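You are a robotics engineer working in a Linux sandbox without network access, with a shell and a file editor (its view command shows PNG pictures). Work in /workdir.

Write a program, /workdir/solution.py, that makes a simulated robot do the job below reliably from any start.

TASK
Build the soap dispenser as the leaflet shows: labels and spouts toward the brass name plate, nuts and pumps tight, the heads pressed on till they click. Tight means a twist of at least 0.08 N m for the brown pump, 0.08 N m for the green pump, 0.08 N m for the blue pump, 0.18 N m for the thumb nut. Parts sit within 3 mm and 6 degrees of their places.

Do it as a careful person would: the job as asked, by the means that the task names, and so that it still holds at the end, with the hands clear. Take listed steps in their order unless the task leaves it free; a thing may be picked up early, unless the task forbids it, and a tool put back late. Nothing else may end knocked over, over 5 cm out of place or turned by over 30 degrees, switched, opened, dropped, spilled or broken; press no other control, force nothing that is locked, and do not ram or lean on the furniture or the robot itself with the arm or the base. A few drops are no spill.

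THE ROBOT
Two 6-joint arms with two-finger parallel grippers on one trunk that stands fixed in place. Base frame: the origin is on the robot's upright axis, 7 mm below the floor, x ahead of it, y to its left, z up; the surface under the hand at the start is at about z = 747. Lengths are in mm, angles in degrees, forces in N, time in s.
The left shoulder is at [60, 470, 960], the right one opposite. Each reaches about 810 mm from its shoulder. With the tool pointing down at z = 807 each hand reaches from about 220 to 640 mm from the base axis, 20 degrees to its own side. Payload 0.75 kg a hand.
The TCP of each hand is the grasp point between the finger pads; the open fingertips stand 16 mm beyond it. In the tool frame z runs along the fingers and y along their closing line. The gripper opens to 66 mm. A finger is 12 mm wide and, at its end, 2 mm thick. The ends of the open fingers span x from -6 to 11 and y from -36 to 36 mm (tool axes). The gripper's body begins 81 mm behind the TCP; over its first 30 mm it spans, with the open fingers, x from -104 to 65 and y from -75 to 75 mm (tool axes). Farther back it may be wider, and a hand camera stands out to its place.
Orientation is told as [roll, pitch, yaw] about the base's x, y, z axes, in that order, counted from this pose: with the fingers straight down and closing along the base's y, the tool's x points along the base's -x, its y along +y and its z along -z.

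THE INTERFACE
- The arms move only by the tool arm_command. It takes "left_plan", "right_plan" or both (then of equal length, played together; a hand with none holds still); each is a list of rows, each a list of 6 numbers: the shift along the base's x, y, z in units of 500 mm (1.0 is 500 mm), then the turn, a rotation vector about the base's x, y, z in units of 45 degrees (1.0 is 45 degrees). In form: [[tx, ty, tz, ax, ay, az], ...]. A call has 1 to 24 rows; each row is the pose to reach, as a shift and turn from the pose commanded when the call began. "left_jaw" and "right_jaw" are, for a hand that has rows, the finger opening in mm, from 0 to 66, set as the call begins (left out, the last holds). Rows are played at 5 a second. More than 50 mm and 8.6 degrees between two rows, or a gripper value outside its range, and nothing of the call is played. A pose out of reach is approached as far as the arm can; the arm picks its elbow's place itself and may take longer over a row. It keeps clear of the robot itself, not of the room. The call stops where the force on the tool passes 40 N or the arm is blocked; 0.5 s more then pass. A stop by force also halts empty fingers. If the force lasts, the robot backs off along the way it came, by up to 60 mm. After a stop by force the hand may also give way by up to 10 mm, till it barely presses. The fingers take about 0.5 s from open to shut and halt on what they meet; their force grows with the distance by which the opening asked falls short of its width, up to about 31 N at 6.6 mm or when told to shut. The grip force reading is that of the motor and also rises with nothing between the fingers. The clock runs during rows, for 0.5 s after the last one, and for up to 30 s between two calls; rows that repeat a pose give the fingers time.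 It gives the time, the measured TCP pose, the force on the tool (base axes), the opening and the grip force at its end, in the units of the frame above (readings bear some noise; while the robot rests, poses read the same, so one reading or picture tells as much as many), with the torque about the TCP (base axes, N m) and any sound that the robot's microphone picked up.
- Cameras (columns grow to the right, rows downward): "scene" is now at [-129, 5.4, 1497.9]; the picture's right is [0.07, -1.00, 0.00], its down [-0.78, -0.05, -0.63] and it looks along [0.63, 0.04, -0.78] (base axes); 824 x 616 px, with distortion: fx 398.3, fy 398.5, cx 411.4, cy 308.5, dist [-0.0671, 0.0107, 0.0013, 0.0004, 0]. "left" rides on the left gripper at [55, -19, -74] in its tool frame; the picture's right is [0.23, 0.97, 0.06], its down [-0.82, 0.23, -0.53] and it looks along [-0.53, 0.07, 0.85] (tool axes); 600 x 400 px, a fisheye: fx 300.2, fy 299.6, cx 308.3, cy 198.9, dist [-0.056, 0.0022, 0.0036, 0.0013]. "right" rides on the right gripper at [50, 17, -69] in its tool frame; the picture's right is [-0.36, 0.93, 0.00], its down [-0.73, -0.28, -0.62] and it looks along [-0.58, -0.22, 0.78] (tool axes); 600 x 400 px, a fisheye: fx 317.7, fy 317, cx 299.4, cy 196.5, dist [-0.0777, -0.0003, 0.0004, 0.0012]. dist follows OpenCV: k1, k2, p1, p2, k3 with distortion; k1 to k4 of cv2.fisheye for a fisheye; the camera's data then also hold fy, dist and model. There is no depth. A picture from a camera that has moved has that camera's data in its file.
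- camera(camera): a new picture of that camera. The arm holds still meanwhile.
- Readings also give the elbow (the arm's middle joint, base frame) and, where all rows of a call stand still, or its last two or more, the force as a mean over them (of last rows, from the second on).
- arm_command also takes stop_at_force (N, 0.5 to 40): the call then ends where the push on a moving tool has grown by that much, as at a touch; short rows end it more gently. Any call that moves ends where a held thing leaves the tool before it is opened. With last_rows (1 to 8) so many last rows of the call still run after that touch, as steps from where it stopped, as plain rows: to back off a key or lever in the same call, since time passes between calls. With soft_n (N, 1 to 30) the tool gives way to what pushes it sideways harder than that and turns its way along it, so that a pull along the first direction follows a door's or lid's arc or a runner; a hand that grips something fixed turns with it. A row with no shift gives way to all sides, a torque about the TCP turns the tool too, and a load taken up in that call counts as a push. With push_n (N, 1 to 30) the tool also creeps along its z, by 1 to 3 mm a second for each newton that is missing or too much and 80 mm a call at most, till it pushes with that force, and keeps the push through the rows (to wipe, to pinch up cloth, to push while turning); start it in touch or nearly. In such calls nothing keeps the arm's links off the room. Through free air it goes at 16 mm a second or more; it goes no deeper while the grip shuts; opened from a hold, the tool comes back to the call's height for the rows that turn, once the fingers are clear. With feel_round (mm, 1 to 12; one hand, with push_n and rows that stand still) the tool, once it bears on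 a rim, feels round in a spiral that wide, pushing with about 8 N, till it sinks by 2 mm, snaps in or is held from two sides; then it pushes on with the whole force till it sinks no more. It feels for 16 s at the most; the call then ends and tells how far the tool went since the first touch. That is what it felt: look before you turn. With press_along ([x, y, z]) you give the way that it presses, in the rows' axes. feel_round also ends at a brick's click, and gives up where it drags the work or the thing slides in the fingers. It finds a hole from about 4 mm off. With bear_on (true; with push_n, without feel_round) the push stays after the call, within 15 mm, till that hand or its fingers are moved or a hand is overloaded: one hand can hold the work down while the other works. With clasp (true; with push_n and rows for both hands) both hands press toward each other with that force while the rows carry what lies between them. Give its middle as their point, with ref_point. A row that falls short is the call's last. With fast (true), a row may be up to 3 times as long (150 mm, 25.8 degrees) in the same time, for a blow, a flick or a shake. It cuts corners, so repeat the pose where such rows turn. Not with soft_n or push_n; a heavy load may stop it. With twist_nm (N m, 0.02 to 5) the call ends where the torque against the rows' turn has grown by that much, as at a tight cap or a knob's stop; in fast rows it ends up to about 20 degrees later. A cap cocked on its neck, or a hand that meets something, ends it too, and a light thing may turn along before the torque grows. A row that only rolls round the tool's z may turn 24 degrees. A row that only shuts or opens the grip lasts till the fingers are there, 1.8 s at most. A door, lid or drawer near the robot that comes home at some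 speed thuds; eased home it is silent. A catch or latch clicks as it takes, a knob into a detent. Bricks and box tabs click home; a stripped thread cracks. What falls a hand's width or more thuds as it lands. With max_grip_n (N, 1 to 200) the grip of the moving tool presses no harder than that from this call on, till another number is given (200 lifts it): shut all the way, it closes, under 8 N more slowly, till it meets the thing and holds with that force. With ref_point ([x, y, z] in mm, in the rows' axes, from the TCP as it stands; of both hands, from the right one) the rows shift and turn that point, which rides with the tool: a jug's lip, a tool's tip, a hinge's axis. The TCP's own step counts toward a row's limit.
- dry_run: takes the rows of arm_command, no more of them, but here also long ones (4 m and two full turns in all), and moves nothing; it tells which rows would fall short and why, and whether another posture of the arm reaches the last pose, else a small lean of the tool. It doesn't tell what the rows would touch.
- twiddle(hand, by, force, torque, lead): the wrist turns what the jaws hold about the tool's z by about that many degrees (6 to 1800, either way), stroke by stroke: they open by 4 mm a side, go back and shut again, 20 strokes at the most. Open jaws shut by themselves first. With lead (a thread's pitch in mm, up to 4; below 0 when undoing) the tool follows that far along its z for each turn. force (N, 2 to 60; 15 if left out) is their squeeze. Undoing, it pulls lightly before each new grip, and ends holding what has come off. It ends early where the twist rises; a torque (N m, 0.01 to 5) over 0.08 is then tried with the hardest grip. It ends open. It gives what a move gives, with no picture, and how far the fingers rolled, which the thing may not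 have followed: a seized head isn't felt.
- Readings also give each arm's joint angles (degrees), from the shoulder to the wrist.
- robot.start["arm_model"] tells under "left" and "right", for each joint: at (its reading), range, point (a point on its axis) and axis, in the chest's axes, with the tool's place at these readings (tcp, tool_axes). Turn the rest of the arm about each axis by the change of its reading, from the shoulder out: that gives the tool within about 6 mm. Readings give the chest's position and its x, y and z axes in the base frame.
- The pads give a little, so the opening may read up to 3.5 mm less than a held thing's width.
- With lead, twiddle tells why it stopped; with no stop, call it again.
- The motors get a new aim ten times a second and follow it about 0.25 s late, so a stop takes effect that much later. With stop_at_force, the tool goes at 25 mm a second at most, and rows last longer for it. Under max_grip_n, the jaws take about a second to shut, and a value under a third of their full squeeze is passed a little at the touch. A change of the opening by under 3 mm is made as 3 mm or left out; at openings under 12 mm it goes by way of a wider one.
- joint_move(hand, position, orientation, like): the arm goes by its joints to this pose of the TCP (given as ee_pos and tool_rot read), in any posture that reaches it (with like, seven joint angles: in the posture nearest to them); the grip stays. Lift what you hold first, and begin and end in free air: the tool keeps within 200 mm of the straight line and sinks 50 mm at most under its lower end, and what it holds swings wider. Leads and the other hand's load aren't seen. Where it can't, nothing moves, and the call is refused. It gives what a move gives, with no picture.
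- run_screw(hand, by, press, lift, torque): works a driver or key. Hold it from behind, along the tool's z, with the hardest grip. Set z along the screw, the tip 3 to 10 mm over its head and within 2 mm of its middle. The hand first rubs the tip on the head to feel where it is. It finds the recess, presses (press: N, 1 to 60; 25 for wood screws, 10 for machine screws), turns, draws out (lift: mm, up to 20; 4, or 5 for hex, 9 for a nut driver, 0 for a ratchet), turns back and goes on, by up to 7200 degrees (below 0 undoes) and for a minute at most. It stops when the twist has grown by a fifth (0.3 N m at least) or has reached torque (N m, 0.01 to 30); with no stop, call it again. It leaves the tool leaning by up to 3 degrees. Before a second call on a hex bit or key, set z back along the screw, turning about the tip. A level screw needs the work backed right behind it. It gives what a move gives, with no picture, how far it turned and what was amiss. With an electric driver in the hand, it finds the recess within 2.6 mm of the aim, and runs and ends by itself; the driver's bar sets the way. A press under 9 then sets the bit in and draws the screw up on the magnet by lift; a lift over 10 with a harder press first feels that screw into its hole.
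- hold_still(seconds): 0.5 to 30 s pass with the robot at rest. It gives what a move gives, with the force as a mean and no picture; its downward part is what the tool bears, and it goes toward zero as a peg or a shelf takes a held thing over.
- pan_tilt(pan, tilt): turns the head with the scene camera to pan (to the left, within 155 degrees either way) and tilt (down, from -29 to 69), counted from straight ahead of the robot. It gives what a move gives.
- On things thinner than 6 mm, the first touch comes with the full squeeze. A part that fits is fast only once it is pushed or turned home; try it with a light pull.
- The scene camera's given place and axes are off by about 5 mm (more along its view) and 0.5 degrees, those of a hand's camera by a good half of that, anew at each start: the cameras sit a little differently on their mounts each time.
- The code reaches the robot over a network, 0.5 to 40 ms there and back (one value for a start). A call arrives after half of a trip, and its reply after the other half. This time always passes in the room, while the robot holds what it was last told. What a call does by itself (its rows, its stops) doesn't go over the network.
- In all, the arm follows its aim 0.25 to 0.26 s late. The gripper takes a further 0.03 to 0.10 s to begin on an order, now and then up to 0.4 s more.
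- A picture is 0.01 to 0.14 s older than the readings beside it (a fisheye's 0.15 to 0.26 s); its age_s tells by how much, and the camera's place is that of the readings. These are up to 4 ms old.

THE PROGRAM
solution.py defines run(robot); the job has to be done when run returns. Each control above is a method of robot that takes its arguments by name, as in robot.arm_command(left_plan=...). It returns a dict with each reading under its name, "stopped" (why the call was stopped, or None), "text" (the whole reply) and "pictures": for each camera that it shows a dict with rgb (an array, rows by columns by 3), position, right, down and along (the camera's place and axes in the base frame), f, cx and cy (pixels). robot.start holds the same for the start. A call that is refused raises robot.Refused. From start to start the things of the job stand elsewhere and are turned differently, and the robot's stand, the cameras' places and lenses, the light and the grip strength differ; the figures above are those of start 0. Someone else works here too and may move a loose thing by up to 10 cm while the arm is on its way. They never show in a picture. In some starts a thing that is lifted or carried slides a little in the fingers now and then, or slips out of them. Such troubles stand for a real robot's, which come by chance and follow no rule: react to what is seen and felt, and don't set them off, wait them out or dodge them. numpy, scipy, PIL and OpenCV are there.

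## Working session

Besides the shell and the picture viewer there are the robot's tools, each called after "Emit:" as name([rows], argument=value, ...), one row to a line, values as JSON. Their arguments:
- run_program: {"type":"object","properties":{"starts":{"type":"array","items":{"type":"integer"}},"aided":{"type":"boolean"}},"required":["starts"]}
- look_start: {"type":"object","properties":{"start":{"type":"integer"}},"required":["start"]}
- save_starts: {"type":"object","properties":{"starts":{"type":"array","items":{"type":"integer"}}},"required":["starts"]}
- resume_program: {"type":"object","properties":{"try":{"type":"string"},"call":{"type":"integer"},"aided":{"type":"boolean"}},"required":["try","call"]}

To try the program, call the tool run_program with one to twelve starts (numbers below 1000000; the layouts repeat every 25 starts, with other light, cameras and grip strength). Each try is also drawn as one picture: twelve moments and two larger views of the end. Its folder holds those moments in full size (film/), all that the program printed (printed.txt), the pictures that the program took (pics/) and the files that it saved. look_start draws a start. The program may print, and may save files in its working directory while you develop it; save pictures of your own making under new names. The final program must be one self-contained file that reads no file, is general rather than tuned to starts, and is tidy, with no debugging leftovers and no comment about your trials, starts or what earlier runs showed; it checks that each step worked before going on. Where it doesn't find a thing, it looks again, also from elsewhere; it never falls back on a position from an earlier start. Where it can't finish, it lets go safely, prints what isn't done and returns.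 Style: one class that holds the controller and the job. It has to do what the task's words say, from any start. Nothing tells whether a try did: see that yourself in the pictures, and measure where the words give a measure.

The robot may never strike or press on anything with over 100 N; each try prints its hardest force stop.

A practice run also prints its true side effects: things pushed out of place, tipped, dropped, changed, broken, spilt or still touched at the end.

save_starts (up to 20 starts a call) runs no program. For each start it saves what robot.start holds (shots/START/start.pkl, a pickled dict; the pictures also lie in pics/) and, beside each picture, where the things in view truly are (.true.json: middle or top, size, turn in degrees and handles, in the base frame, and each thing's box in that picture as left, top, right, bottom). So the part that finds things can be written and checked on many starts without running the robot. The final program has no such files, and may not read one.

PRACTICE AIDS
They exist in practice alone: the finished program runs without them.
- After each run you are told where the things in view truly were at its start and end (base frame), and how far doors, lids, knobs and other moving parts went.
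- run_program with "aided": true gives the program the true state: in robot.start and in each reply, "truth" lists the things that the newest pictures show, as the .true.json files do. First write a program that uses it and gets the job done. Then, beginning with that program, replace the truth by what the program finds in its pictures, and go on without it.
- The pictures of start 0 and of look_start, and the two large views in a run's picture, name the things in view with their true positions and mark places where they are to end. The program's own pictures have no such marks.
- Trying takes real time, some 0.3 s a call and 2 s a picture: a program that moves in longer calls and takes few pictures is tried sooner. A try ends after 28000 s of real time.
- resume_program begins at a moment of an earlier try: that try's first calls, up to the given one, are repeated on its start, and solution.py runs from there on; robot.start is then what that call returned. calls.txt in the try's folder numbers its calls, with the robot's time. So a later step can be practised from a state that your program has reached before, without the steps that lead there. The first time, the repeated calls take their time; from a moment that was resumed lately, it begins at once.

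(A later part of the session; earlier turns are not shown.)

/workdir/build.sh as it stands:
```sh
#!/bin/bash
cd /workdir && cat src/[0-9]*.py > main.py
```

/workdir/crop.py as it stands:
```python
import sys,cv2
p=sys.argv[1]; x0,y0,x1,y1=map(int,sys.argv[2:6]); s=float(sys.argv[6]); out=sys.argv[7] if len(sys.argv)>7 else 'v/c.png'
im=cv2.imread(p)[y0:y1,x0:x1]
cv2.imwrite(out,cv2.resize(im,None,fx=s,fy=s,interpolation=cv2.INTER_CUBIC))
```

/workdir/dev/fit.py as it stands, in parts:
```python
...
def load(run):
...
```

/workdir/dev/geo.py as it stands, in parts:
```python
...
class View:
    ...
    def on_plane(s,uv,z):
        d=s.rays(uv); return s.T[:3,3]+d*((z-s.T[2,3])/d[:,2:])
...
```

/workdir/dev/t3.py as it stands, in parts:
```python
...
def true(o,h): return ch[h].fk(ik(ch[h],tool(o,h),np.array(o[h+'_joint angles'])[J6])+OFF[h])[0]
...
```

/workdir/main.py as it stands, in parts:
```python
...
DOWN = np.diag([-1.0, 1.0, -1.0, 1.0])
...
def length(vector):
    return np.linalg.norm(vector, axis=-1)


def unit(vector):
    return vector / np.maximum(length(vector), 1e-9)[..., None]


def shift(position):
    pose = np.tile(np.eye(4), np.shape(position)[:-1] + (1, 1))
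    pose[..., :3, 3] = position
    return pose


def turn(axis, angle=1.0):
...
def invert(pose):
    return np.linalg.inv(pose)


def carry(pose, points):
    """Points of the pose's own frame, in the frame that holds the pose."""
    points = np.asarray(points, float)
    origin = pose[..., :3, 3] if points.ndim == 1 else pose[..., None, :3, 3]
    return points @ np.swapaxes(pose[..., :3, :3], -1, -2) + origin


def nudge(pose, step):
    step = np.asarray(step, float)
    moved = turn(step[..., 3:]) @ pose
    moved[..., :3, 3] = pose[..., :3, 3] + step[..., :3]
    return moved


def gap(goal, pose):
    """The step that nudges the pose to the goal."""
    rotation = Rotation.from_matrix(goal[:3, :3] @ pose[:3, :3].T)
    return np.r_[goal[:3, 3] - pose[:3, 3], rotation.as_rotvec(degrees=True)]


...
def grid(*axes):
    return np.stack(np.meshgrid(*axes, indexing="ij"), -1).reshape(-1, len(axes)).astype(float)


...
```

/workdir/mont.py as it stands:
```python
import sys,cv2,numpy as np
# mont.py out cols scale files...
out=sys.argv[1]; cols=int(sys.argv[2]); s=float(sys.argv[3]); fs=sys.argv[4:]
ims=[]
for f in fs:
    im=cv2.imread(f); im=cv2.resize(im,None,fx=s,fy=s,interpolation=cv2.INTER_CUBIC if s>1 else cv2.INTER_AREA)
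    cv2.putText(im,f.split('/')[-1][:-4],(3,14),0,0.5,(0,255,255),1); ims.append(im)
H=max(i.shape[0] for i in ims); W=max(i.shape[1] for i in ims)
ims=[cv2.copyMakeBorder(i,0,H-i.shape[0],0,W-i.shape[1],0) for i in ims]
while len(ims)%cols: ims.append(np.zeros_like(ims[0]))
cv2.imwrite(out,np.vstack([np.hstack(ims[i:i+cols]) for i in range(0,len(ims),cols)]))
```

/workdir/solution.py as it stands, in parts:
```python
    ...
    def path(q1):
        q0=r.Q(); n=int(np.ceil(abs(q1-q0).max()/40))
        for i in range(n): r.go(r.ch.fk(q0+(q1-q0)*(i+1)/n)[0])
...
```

```bash
cd /workdir && cat > src/20_shapes.py <<'E'
# Shapes. A shape has edge samples for fitting, skin samples for colour, and convex solids
# (rows of planes, negative inside) for hiding and for collisions.

SILHOUETTE, CREASE, OPENING, FLANK = range(4)
OWN, WHITE, SLATE, STEEL, BRASS, WOOD, BROWN, GREEN, BLUE, BLACK, TABLE = range(11)
SIDES = 12


def shape(edges=(), skin=(), solids=()):
    return Record(edges=np.vstack([np.zeros((0, 15)), *edges]),
                  skin=np.vstack([np.zeros((0, 8)), *skin]),
                  solids=np.reshape(solids, (-1, SIDES + 2, 4)))


def join(*parts):
    return shape([part.edges for part in parts], [part.skin for part in parts],
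                 np.concatenate([part.solids for part in parts]))


def rows(points, *columns):
    return np.hstack([points] + [np.ones((len(points), 1)) * np.reshape(column, (-1, width))
                                 for column, width in columns])


def spread(start, end, spacing):
    """Evenly spread values or points between two ends, and their true spacing."""
    start, end = np.asarray(start, float), np.asarray(end, float)
    size = np.linalg.norm(end - start)
    count = max(2, round(size / spacing))
    return np.linspace(start, end, 2 * count + 1)[1::2], size / count


def edge(start, end, face, other, radius=0, kind=CREASE):
    """A straight edge between two faces. A rounded one is given by its axis."""
    along = np.subtract(end, start)
    points, spacing = spread(start, end, 1.5 + length(along) / 40)
    return shape([rows(points, (unit(along), 3), (face, 3), (other, 3),
                       ((radius, kind, spacing), 3))])


def circle(count):
    return turn(Z, spread(0, 360, 360 / count)[0])[:, :3, 0]


def rim(centre, radius, up=1, rounding=0, kind=SILHOUETTE):
    outward = circle(int(8 + 2 * radius))
    points = centre + outward * (radius - rounding) - Z * up * rounding
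    return shape([rows(points, (np.cross(Z, outward), 3), (Z * up, 3), (outward, 3),
                       ((rounding, kind, 2 * np.pi * radius / len(points)), 3))])


def solid(normals, points):
    planes = np.c_[normals, -np.sum(np.multiply(normals, points), -1)]
    return shape(solids=np.resize(planes, (SIDES + 2, 4)))


def block(low, high, paint, rounding=0, kind=CREASE):
    ends = np.array([low, high], float)
    core = ends + [[rounding], [-rounding]]
    parts = [solid(np.r_[-np.eye(3), np.eye(3)],
                   np.repeat(ends + [[0.3 * rounding], [-0.3 * rounding]], 3, 0))]
    for axis in range(3):
        one, two = (axis + 1) % 3, (axis + 2) % 3
        for near, far in grid((0, 1), (0, 1)).astype(int):
            line = core.copy()
            line[:, one], line[:, two] = core[near, one], core[far, two]
            parts.append(edge(*line, np.eye(3)[one] * (2 * near - 1),
                              np.eye(3)[two] * (2 * far - 1), rounding, kind))
        for side in (0, 1):
            ticks = [spread(*span, 3 + np.ptp(span) / 22)[0] for span in ends.T]
            ticks[axis] = [ends[side, axis]]
            points = grid(*ticks)
            area = np.ptp(ends[:, one]) * np.ptp(ends[:, two]) / len(points)
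            parts.append(shape(skin=[rows(points, (np.eye(3)[axis] * (2 * side - 1), 3),
                                          ((area, paint), 2))]))
    return join(*parts)


def rod(x, low, high, radius, paint, rounding=0, kind=SILHOUETTE):
    """An upright cylinder on the x axis."""
    foot, top, outward = np.array([x, 0, low]), np.array([x, 0, high]), circle(SIDES)
    levels, spacing = spread(foot, top, 3 + (high - low) / 22)
    wall = (levels[:, None] + outward * radius).reshape(-1, 3)
    cap = np.vstack([outward * radius * 0.4, outward * radius * 0.8])
    skin = [rows(wall, (np.tile(outward, (len(levels), 1)), 3),
                 ((2 * np.pi * radius * spacing / SIDES, paint), 2))]
    skin += [rows(centre + cap, (Z * up, 3), ((np.pi * radius ** 2 / len(cap), paint), 2))
             for centre, up in ((foot, -1), (top, 1))]
    inset = 0.97 * radius - 0.3 * rounding
    return join(shape(skin=skin),
                solid(np.r_[outward, [-Z, Z]],
                      np.r_[foot + outward * inset, [foot, top - 0.3 * rounding * Z]]),
                *[edge(foot, top - Z * rounding, X, Y, side * radius, FLANK) for side in (-1, 1)],
                rim(top, radius, 1, rounding, kind), rim(foot, radius, -1))


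def repaint(body, low, high, paint):
    points = body.skin[:, :3]
    body.skin[np.all((points >= low) & (points <= high), -1), 7] = paint
    return body


def finger(side, g):
    """One finger, counted from its half of the opening."""
    near = np.array([[g['xa0'], g['yi0'], g['zt']], [g['xb0'], g['yi0'], g['zt']],
                     [g['xb0'], g['yo0'], g['zt']], [g['xa0'], g['yo0'], g['zt']]]) * (1, side, 1)
    far = np.array([[g['xa1'], g['yi1'], -26], [g['xb1'], g['yj1'], -26],
                    [g['xc1'], g['yo1'], -26], [g['xd1'], g['yp1'], -26]]) * (1, side, 1)
    faces = side * unit(np.cross(np.roll(near, -1, 0) - near, near - far))
    parts = [solid(np.r_[faces, [Z, -Z]], np.r_[near, [near[0], -Z * 60]])]
    for k in range(4):
        end = near[k] + (far[k] - near[k]) * (g['long'] if k == 1 else 1)
        parts += [edge(near[k], end, faces[k - 1], faces[k], kind=SILHOUETTE),
                  edge(near[k], near[(k + 1) % 4], faces[k], Z, kind=SILHOUETTE)]
    axis = np.array([0, side * g['yb'], g['zb']])
    parts += [edge(axis - X * 12, axis + X * 16, Y, Z, sign * g['rb'], FLANK) for sign in (-1, 1)]
    return join(*parts)


E
cat > src/30_vision.py <<'E'
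# Pictures

def camera_pose(picture):
    left, _, right = np.linalg.svd(np.c_[picture["right"], picture["down"], picture["along"]])
    pose = shift(picture["position"])
    pose[:3, :3] = left @ right
    return pose


def make_view(picture):
    return Record(image=cv2.GaussianBlur(picture["rgb"].astype(np.float32), (0, 0), 0.7),
                  focal=np.array([picture["f"], picture["fy"]]),
                  centre=np.array([picture["cx"], picture["cy"]]),
                  lens=np.array(picture["dist"], float), fisheye=picture["model"] == "fisheye",
                  pose=camera_pose(picture))


def project(view, points):
    local, k = carry(invert(view.pose), points), view.lens
    if view.fisheye:
        radius = np.maximum(length(local[..., :2]), 1e-9)
        angle = np.arctan2(radius, local[..., 2])
        bent = angle * np.polyval([*k[::-1], 1], np.minimum(angle ** 2, 2))
        return local[..., :2] * (bent / radius)[..., None] * view.focal + view.centre
    flat = local[..., :2] / np.maximum(local[..., 2:], 1)
    square = np.minimum(np.sum(flat ** 2, -1, keepdims=True), 2.5)
    bent = flat * (np.polyval([k[4], k[1], k[0], 1], square) + 2 * flat @ k[[[3], [2]]])
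    return (bent + square * k[[3, 2]]) * view.focal + view.centre


def rays(view, pixels):
    matrix = np.r_[np.c_[np.diag(view.focal), view.centre], [Z]]
    undistort = cv2.fisheye.undistortPoints if view.fisheye else cv2.undistortPoints
    flat = undistort(np.reshape(pixels, (-1, 1, 2)).astype(float), matrix, view.lens)[:, 0]
    return unit(np.c_[flat, np.ones(len(flat))]) @ view.pose[:3, :3].T


def inside(view, pixels):
    size = np.array(view.image.shape[1::-1])
    good = np.all((pixels > 3) & (pixels < size - 4), -1)
    return good & (length(pixels - size / 2) < 0.48 * size[0]) if view.fisheye else good


def sample(image, pixels):
    where = pixels.reshape(-1, pixels.shape[-2], 2).astype(np.float32)
    return cv2.remap(image, where, None, cv2.INTER_LINEAR).reshape(*pixels.shape[:-1], -1)


def placed(solids, pose, grow=0.0):
    return solids @ invert(pose) - (0, 0, 0, grow)


def hidden(solids, eye, points):
    """Which points a solid hides from the eye."""
    planes = solids.reshape(-1, 4).astype(np.float32)
    start = (planes[:, :3] @ eye + planes[:, 3]).astype(np.float32)
    end = points.astype(np.float32) @ planes[:, :3].T + planes[:, 3]
    crossing = start / np.where(start == end, 1e-9, start - end)
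    enter = np.where(start > 0, np.where(end > 0, 2, crossing), 0)
    leave = np.where((start <= 0) & (end > 0), crossing, 1)
    size = (len(points), len(solids), SIDES + 2)
    return np.any(enter.reshape(size).max(-1) < leave.reshape(size).min(-1), -1)


def outline(edges, eye):
    """Where the edge samples lie as seen from the eye, and which of them show."""
    point, along, face, other = np.split(edges[:, :12], 4, 1)
    radius, kind = edges[:, 12], edges[:, 13]
    sight = unit(eye - point)
    one, two = np.sum(face * sight, -1), np.sum(other * sight, -1)
    outward = unit(np.cross(along, sight))
    sign = np.where(kind == FLANK, 1, np.sign(np.sum((face + other) * outward, -1)))
    shows = np.select([kind == SILHOUETTE, kind == CREASE, kind == OPENING],
                      [one * two < 0, np.maximum(one, two) > 0, one > 0.08], True)
    return point + outward * (sign * radius)[:, None], shows


def visible_edges(view, body, pose, screens):
    eye = carry(invert(pose), view.pose[:3, 3])
    points, shows = outline(body.edges, eye)
    shows &= inside(view, project(view, carry(pose, points)))
    solids = np.r_[placed(body.solids, pose, -0.6), screens]
    shows[shows] = ~hidden(solids, view.pose[:3, 3], carry(pose, points[shows]))
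    return body.edges[shows]


def trace(view, edges, pose):
    """Edge samples in the room and in the picture, with their normals and weights there."""
    points = carry(pose, outline(edges, carry(invert(pose), view.pose[:3, 3]))[0])
    pixels = project(view, points)
    along = project(view, points + edges[:, 3:6] @ pose[:3, :3].T * 0.1) - pixels
    weight = np.minimum(length(along) * edges[:, 14] * 10 / 4, 1)
    return points, pixels, unit(along[:, ::-1] * (-1, 1)), weight


def match(view, pixels, normals, reach):
    """How far the picture's edges lie along the normals, and how sure each one is."""
    offsets = np.arange(-np.ceil(2.5 * reach) - 2, np.ceil(2.5 * reach) + 2.1, 0.5)
    colours = sample(view.image, pixels[:, None] + normals[:, None] * offsets[:, None])
    slope = length(colours[:, 2:] - colours[:, :-2])
    before, middle, after = slope[:, :-2], slope[:, 1:-1], slope[:, 2:]
    fine = 0.25 * (before - after) / np.minimum(before - 2 * middle + after, -1e-6)
    places = offsets[2:-2] + np.clip(fine, -0.5, 0.5)
    votes = ((middle > before) & (middle >= after)) * (middle ** 2 / (middle ** 2 + 50)) ** 2
    votes = votes * np.sqrt(middle / 20) * np.exp(-0.5 * (places / reach) ** 2)
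    total = votes.sum(-1)
    return np.sum(votes * places, -1) / (total + 1e-9), total / (total + 0.15)


def slopes(view, points, pixels, normals, pivot):
    """How far each edge moves along its normal for a step of its body about the pivot."""
    moved = project(view, points + 0.1 * np.eye(3)[:, None]) - pixels
    gradient = np.sum(moved * normals, -1).T * 10
    return np.c_[gradient, np.radians(np.cross(points - pivot, gradient))]


E
./build.sh; cd dev; cat > ff.py <<'E'
import sys; sys.path.insert(0,'/workdir')
from main import *
import pickle,json,os
np.set_printoptions(precision=2,suppress=True,linewidth=200)
def tool(o,h):
    T=shift(o[h+'_ee_pos']); T[:3,:3]=Rotation.from_euler('xyz',o[h+'_tool_rot'],degrees=True).as_matrix(); return T@DOWN
G=dict(zt=17,xa0=-3,xb0=7,yi0=2,yo0=3.5,xa1=-22,xb1=22,xc1=22,xd1=-22,yi1=2,yj1=2,yo1=22,yp1=22,yb=22,zb=-45,rb=12,long=1.5)
if os.path.exists('fin.json'): G=json.load(open('fin.json'))
groups=[]
for i in range(28):
    s=pickle.load(open(f'../shots/{i}/start.pkl','rb'))
    for h in('left','right'):
        v=make_view(s['pictures'][h]); groups.append(Record(T0=invert(tool(s,h))@v.pose,V=[(v,s[h+'_opening'])],sig=np.array([2.2,2.2,2.2,.3,.3,.3]),name=(i,h)))
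for run in ('005_start4','005_start17'):
    L=pickle.load(open(f'../runs/{run}/log.pkl','rb'))
    for h in('left','right'):
        S=[(make_view(o['pictures'][h]),l) for n,k,o,l in L if n=='camera' and k['camera']==h][:7]
        groups.append(Record(T0=invert(tool(S[0][1],h))@S[0][0].pose,V=[(v,l[h+'_opening']) for v,l in S if l[h+'_opening']>10],sig=np.array([2.2,2.2,2.2,.3,.3,.3]),name=(run,h)))
CAM={('005_start4','left'):[-.39,-1,0],('005_start4','right'):[1.48,-2,-2.2],('005_start17','left'):[-3.55,0,.55],('005_start17','right'):[-.7,-.2,.52]}
for g in groups:
    g.T=g.T0.copy()
    if g.name in CAM: g.T0=g.T0@shift(CAM[g.name]); g.T=g.T0.copy(); g.sig[:3]=.4
keys=[k for k in G if k!='long']
def draw(v,o,F):
    im=cv2.resize((255*(v.image[...,::-1]/255)**.6).astype(np.uint8),None,fx=1.5,fy=1.5)
    for s in(-1,1):
        P=shift(Y*s*o/2); E=visible_edges(v,F[s],P,placed(F[-s].solids,shift(-Y*s*o/2)))
        for p in trace(v,E,P)[1]: cv2.circle(im,tuple(((p+.5)*24-8).astype(int)),14,(0,255,255),-1,cv2.LINE_AA,4)
    return im
for reach in map(float,sys.argv[1:]):
    F={s:finger(s,G) for s in(-1,1)}; Fd={k:{s:finger(s,{**G,k:G[k]+.002}) for s in(-1,1)} for k in keys}
    n=len(keys)+6*len(groups); H=np.eye(n)*.05; b=np.zeros(n); tot=[]
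    for j,g in enumerate(groups):
        sl=np.arange(6)+len(keys)+6*j; H[sl,sl]+=1/g.sig**2; b[sl]+=gap(g.T0,g.T)/g.sig**2
        for v,o in g.V:
            v.pose=g.T
            for s in(-1,1):
                P=shift(Y*s*o/2); eye=carry(invert(P),g.T[:3,3]); pts,sh=outline(F[s].edges,eye); sh&=inside(v,project(v,carry(P,pts)))
                sh[sh]=~hidden(placed(F[s].solids,P,-.6),g.T[:3,3],carry(P,pts[sh]))
                W,uv,N,w=trace(v,F[s].edges[sh],P)
                dark=(sample(v.image,uv+N*reach*2.5).mean(-1),sample(v.image,uv-N*reach*2.5).mean(-1))
                d,q=match(v,uv,N,reach); J=slopes(v,W,uv,N,g.T[:3,3]); w=w*q*(np.maximum(*dark)>70)*(np.minimum(*dark)<70)/max(1,reach/2)**2; tot.append(np.c_[d,w])
                Js=[((outline(Fd[k][s].edges,eye)[0][sh]-pts[sh])*J[:,:3]).sum(1)/.002 if Fd[k][s].edges.shape==F[s].edges.shape else 0*d for k in keys]
                J=np.c_[np.array(Js).T,-J]; ix=np.r_[np.arange(len(keys)),sl]; H[np.ix_(ix,ix)]+=(J.T*w)@J; b[ix]+=(J.T*w)@d
    x=np.linalg.solve(H,b)
    for k,dx in zip(keys,x): G[k]+=float(dx)
    for j,g in enumerate(groups): g.T=nudge(g.T,x[len(keys)+6*j:][:6])
    tot=np.vstack(tot); print(reach,tot[:,1].mean().round(2),np.sqrt((tot[:,0]**2*tot[:,1]).sum()/tot[:,1].sum()).round(2))
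print({k:round(v,2) for k,v in G.items()}); print(dict(zip(keys,np.sqrt(np.diag(np.linalg.inv(H))).round(2).tolist()))); json.dump(G,open('fin_out.json','w'))
D=np.array([gap(g.T,g.T0) for g in groups]); print(D[:56:2].mean(0),D[1:56:2].mean(0),D[:56].std(0)); print(D[56:])
F={s:finger(s,G) for s in(-1,1)}; ims=[]
for j,i in((56,0),(56,3),(57,2),(5,0)):
    g=groups[j]; g.V[i][0].pose=g.T; ims.append(draw(*g.V[i],F))
cv2.imwrite('../v/a.png',np.vstack([np.hstack(ims[:2]),np.hstack(ims[2:])]))
E
time python ff.py 10 10 8 8 6 6 4 4 3 3 2 2 1.5 1.5 1 1
```

```text
10.0 0.03 7.39
10.0 0.03 2.79
8.0 0.05 1.74
8.0 0.05 1.48
6.0 0.09 1.12
6.0 0.09 1.02
4.0 0.2 0.73
4.0 0.2 0.62
3.0 0.35 0.5
3.0 0.35 0.47
2.0 0.8 0.37
2.0 0.8 0.32
1.5 0.79 0.27
1.5 0.79 0.26
1.0 0.79 0.22
1.0 0.79 0.21
{'zt': 15.92, 'xa0': -1.21, 'xb0': 8.75, 'yi0': -0.01, 'yo0': 1.6, 'xa1': -16.07, 'xb1': 19.7, 'xc1': 16.87, 'xd1': -22.0, 'yi1': 4.05, 'yj1': 4.1, 'yo1': 20.6, 'yp1': 22.0, 'yb': 22.0, 'zb': -45.0, 'rb': 12.0, 'long': 1.5}
{'zt': 0.22, 'xa0': 0.2, 'xb0': 0.19, 'yi0': 0.04, 'yo0': 0.11, 'xa1': 0.22, 'xb1': 4.47, 'xc1': 0.41, 'xd1': 4.47, 'yi1': 0.06, 'yj1': 4.47, 'yo1': 0.88, 'yp1': 4.47, 'yb': 4.47, 'zb': 4.47, 'rb': 4.47}
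[-0.55 -1.1   0.04 -0.03  0.02 -0.05] [ 0.   -0.66 -1.32  0.   -0.03  0.04] [2.05 1.62 2.76 0.12 0.08 0.14]
[[ 0.21  0.42  0.05 -0.31  0.28 -0.16]
 [ 0.27 -0.    0.07 -0.34  0.12 -0.16]
 [-0.04 -0.18  0.86 -0.04 -0.05 -0.04]
 [ 0.07 -0.05  0.19  0.36  0.16 -0.02]]
real	0m6.241s
user	0m6.130s
sys	0m0.362s
```

View /workdir/v/a.png

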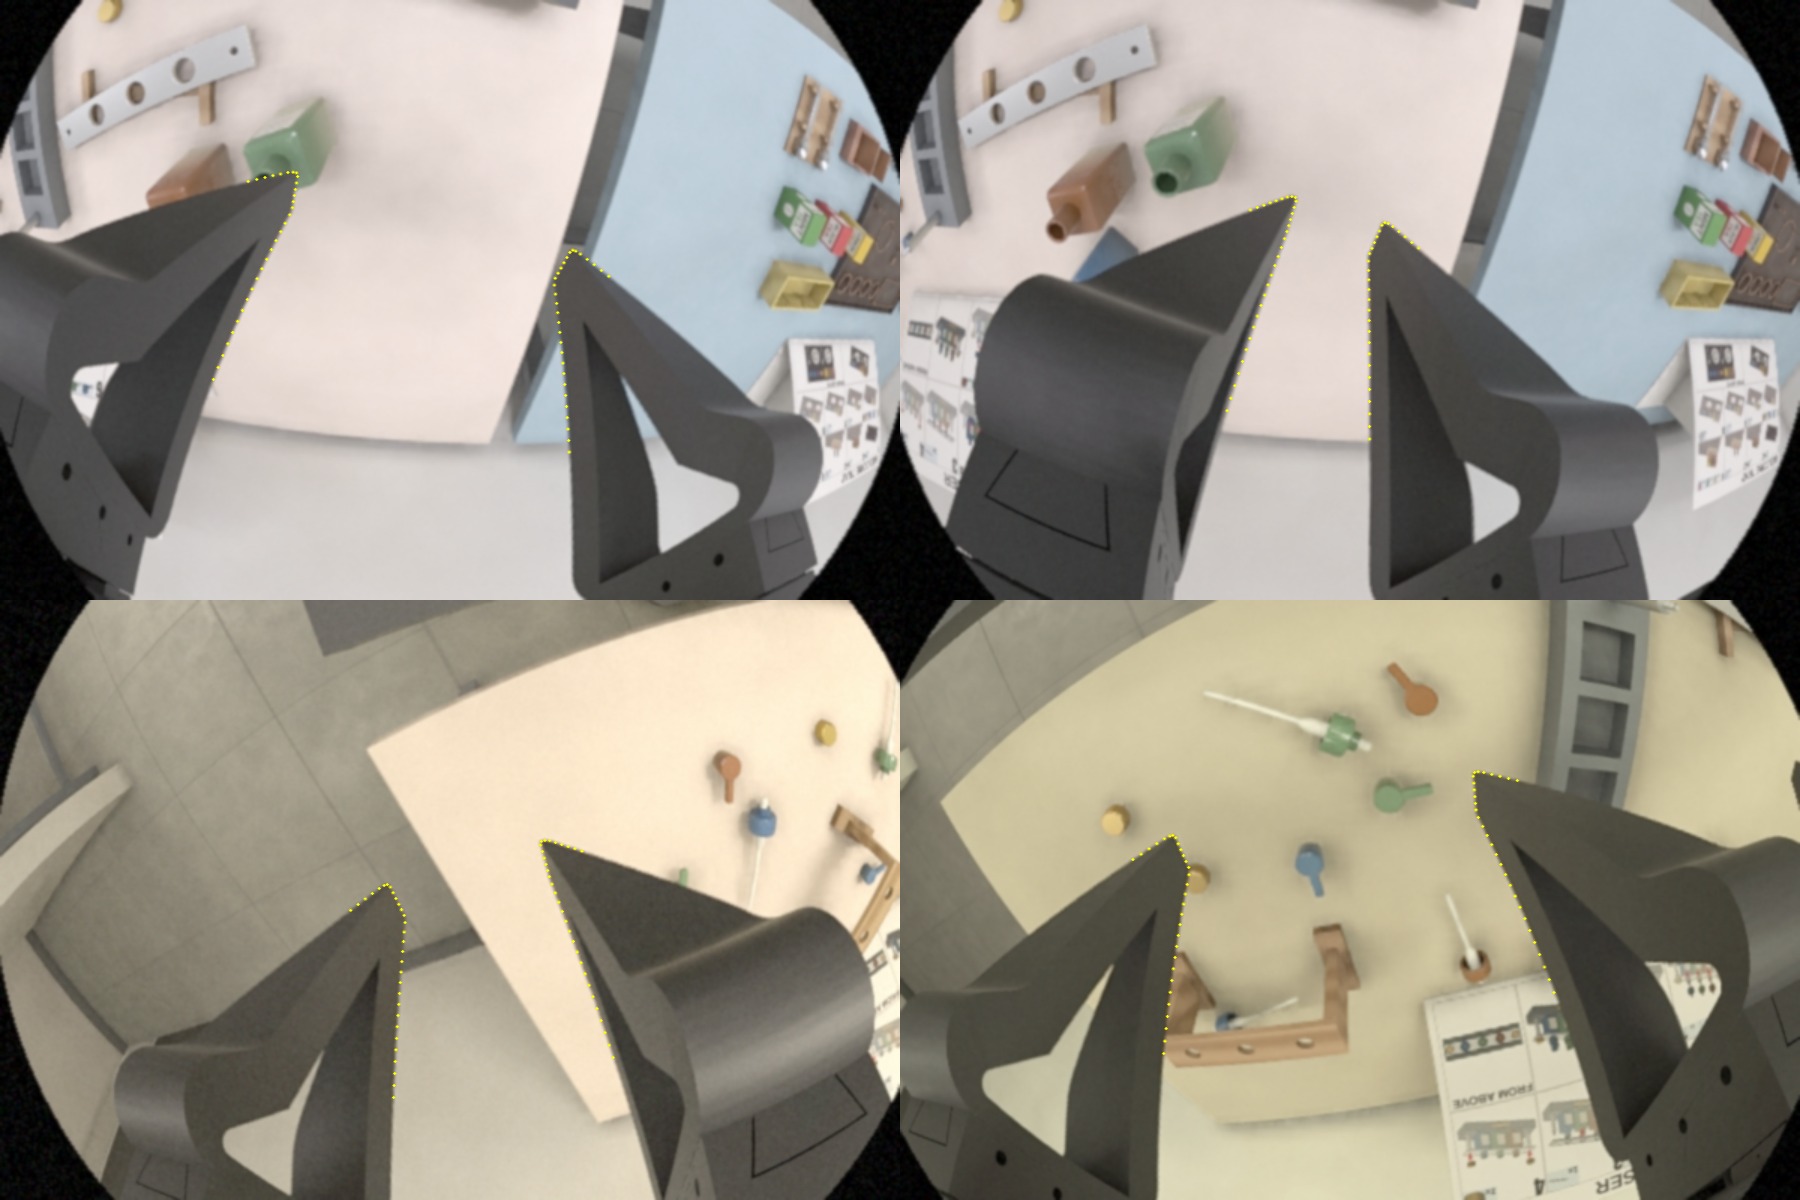

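```bash
cd /workdir && python - <<'E'
import re
p='src/20_shapes.py'; s=open(p).read(); i=s.index('def finger')
s=s[:i]+'''def finger(side, g):
    """One finger, counted from its half of the opening."""
    near = np.array([[g['xa0'], g['yi0'], g['zt']], [g['xb0'], g['yi0'], g['zt']],
                     [g['xb0'], g['yo0'], g['zt']], [g['xa0'], g['yo0'], g['zt']]]) * (1, side, 1)
    far = np.array([[g['xa1'], g['yi1'], -26], [g['xc1'], g['yi1'], -26],
                    [g['xc1'], g['yo1'], -26], [g['xa1'], g['yo1'], -26]]) * (1, side, 1)
    faces = side * unit(np.cross(np.roll(near, -1, 0) - near, near - far))
    parts = [solid(np.r_[faces, [Z, -Z]], np.r_[near, [near[0], -Z * 26]])]
    for k in range(4):
        end = near[k] + (far[k] - near[k]) * (g['long'] if k == 0 else .85)
        parts += [edge(near[k], end, faces[k - 1], faces[k], kind=SILHOUETTE),
                  edge(near[k], near[(k + 1) % 4], faces[k], Z, kind=SILHOUETTE)]
    axis = np.array([g['xb'], side * 16, g['zb']])
    parts += [edge(axis - Y * 6, axis + Y * 6, X, Z, g['rb'], FLANK)]
    return join(*parts)


'''
open(p,'w').write(s)
E
./build.sh; cd dev; echo '{"zt":15.92,"xa0":-1.21,"xb0":8.75,"yi0":0,"yo0":1.6,"xa1":-16.07,"xc1":16.87,"yi1":4.05,"yo1":20.6,"xb":17,"zb":-40,"rb":-11,"long":1.6}' > fin.json; sed -i "s/keys=\[k for k in G if k!='long'\]/keys=[k for k in G if k not in('long','rb')]/" ff.py; python ff.py 10 10 8 8 6 6 4 4 3 3 2 2 1.5 1.5 1 1 | tail -9
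```

```text
1.0 0.73 0.33
1.0 0.72 0.31
{'zt': 15.9, 'xa0': -1.3, 'xb0': 8.66, 'yi0': 0.0, 'yo0': 1.66, 'xa1': -16.3, 'xc1': 16.91, 'yi1': 4.14, 'yo1': 20.23, 'xb': 8.65, 'zb': -29.24, 'rb': -11, 'long': 1.6}
{'zt': 0.21, 'xa0': 0.19, 'xb0': 0.18, 'yi0': 0.04, 'yo0': 0.09, 'xa1': 0.19, 'xc1': 0.19, 'yi1': 0.04, 'yo1': 0.2, 'xb': 0.32, 'zb': 0.43}
[-0.65 -1.28  0.02 -0.12  0.03 -0.09] [-0.05 -0.64 -1.36  0.02 -0.04  0.03] [2.07 1.63 2.8  0.16 0.14 0.19]
[[ 0.18  0.4  -0.06 -0.35  0.3  -0.12]
 [ 0.25 -0.1   0.01 -0.39  0.1  -0.2 ]
 [ 0.16 -0.36  1.05 -0.14 -0.25 -0.07]
 [ 0.05  0.03  0.21  0.4   0.11 -0.  ]]
```

View /workdir/v/a.png

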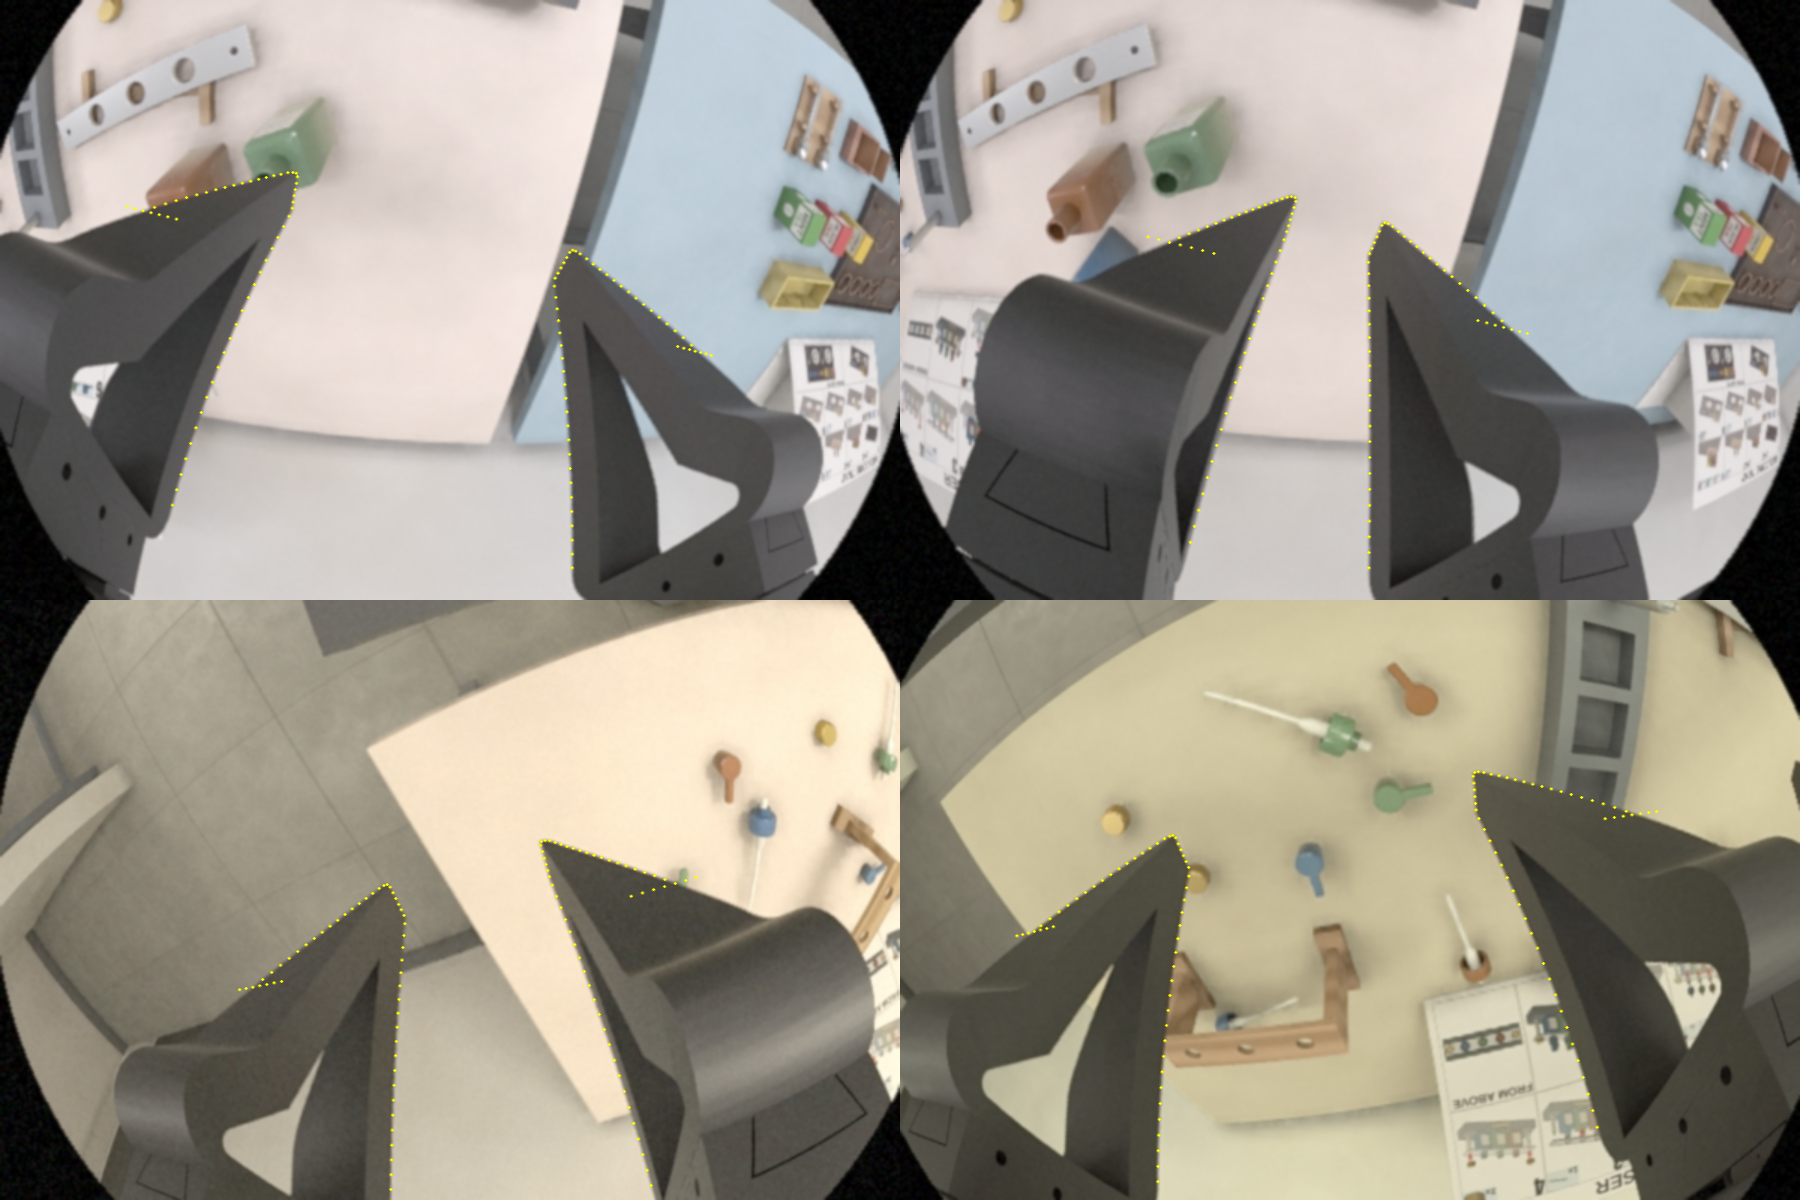

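```bash
cd /workdir && sed -i "/axis = np.array(\[g\['xb'\]/d; /parts += \[edge(axis - Y/d" src/20_shapes.py && ./build.sh && cd dev && cp fin_out.json fin.json && sed -i "s/not in('long','rb')/not in('long','rb','xb','zb')/" ff.py && python ff.py 8 6 6 4 4 3 3 2 2 1.5 1.5 1 1 1 1| tail -8; cd ..; python - <<'E'
import json,glob
for i in range(28):
    for c in ('scene','left','right'):
        for t in json.load(open(f'shots/{i}/pics/000_{c}.true.json'))['things']:
            if t['name'] in('leaflet',) and c=='scene': print(i,t['centre'],t['size'],t['yaw'])
E
python crop.py shots/4/pics/000_scene.png 300 80 700 380 3 v/c1.png;  python crop.py runs/005_start17/pics/005_scene.png 220 80 620 380 3 v/c2.png; python mont.py v/m.png 2 .75 v/c1.png v/c2.png
```

```text
1.0 0.8 0.22
{'zt': 15.97, 'xa0': -1.39, 'xb0': 8.56, 'yi0': 0.01, 'yo0': 1.68, 'xa1': -16.39, 'xc1': 16.86, 'yi1': 4.14, 'yo1': 20.2, 'xb': 8.65, 'zb': -29.24, 'rb': -11, 'long': 1.6}
{'zt': 0.21, 'xa0': 0.19, 'xb0': 0.18, 'yi0': 0.04, 'yo0': 0.09, 'xa1': 0.19, 'xc1': 0.19, 'yi1': 0.04, 'yo1': 0.22}
[-0.74 -1.29  0.04 -0.11  0.03 -0.1 ] [ 0.4  -0.74 -1.42  0.02 -0.05  0.05] [1.93 1.54 2.76 0.16 0.14 0.18]
[[ 0.11  0.4   0.03 -0.34  0.28 -0.13]
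 [ 0.17 -0.12  0.   -0.4   0.11 -0.21]
 [ 0.09 -0.33  1.09 -0.12 -0.26 -0.06]
 [-0.07  0.    0.14  0.39  0.17 -0.02]]
0 [654.0, 155.0, 879.0] [420.0, 193.0, 265.0] -82.0
4 [728.0, 102.0, 881.0] [420.0, 193.0, 265.0] -78.0
6 [713.0, 189.0, 873.0] [420.0, 193.0, 265.0] -87.0
13 [758.0, 167.0, 882.0] [420.0, 193.0, 265.0] -71.0
17 [690.0, -18.0, 872.0] [420.0, 193.0, 265.0] -89.0
18 [754.0, -101.0, 874.0] [420.0, 193.0, 265.0] -88.0
20 [755.0, 264.0, 870.0] [420.0, 193.0, 265.0] -79.0
25 [654.0, 155.0, 879.0] [420.0, 193.0, 265.0] -82.0
```

View /workdir/v/m.png

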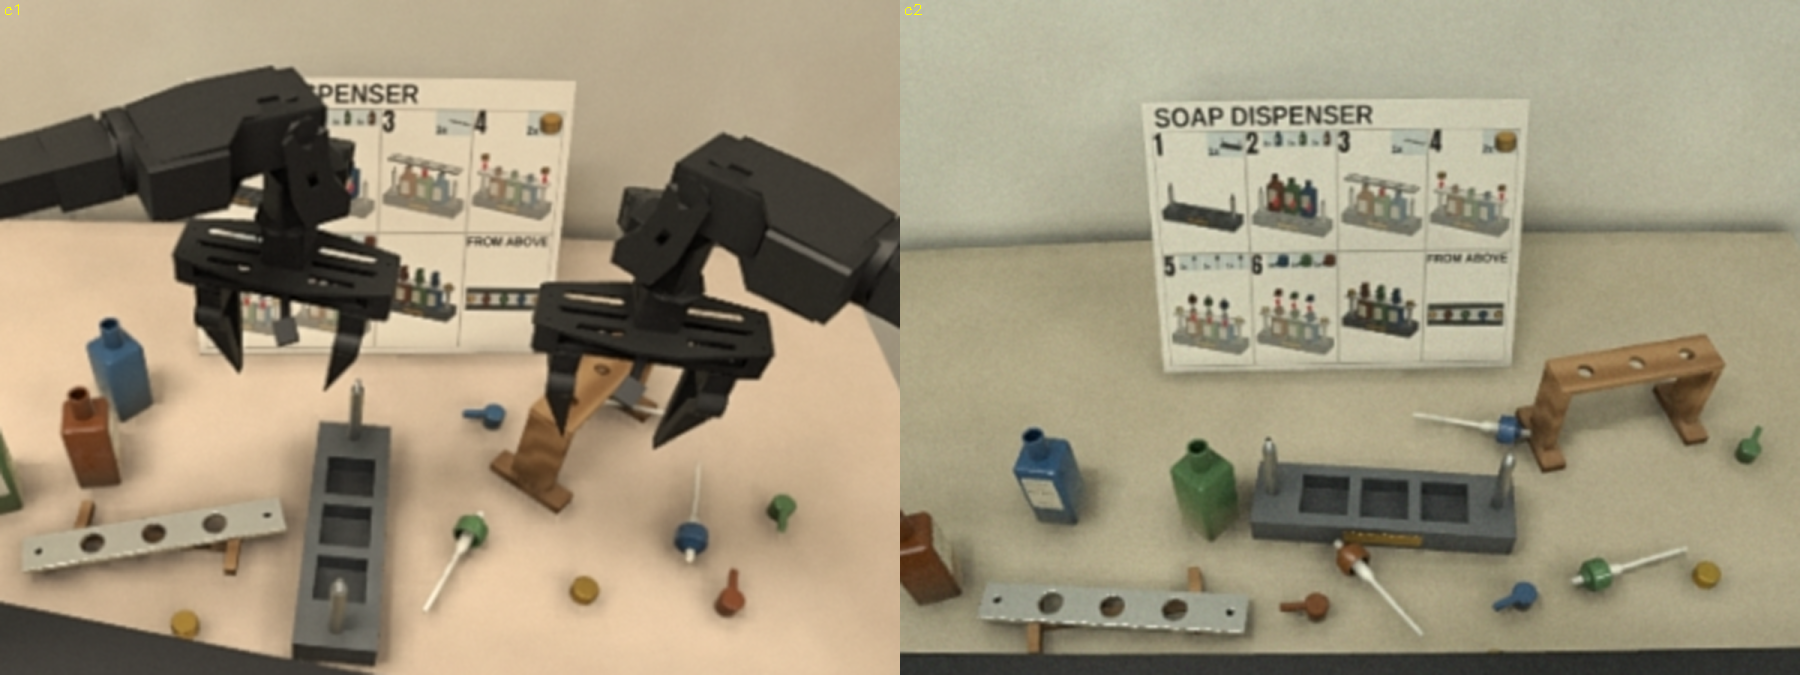

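```bash
cd /workdir/dev && cat > t6.py <<'E'
from fit import *
D=pickle.load(open('cams.pkl','rb')); run='005_start17'
V,truth=load(run); V=[v for v in V if v.name=='scene' or hasattr(v,'mask')]
for v,d in zip(V,D[run]): v.T=d[1]
s=V[0]; g=s.img.mean(2)
for u in (250,400,550):
    r=300+np.argmin(np.diff(g[300:450,u])[50:])+50.5
    print(u,r,[s.on_plane([u,r],z)[0].round() for z in (739,780,810,833)])
r=300+np.argmin(np.diff(g[300:450,400])[50:])+50.5
ims=[]
for v in V[1:]:
    c=v.project(np.array([180,0,800.]))
    if not(80<c[0]<520 and 20<c[1]<300): continue
    im=(255*(v.rgb[...,::-1]/255)**.6).astype(np.uint8).copy()
    for z,col in ((780,(0,0,255)),(810,(0,255,0)),(833,(255,255,0))):
        x=s.on_plane([400,r],z)[0,0]
        for p in v.project(np.array([[x,y,z] for y in range(-600,600,25)],float)): cv2.circle(im,tuple(p.astype(int)),1,col,-1)
    ims.append(im)
print(len(ims)); ims=(ims*6)[:6]
cv2.imwrite('../v/a.png',np.vstack([np.hstack(ims[:3]),np.hstack(ims[3:6])]))
E
python t6.py
```

```text
250 369.5 [array([222., 348., 739.]), array([203., 329., 780.]), array([188., 315., 810.]), array([177., 305., 833.])]
400 369.5 [array([223.,  17., 739.]), array([203.,  16., 780.]), array([189.,  15., 810.]), array([178.,  14., 833.])]
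550 368.5 [array([ 221., -314.,  739.]), array([ 201., -297.,  780.]), array([ 187., -285.,  810.]), array([ 176., -276.,  833.])]
19
```

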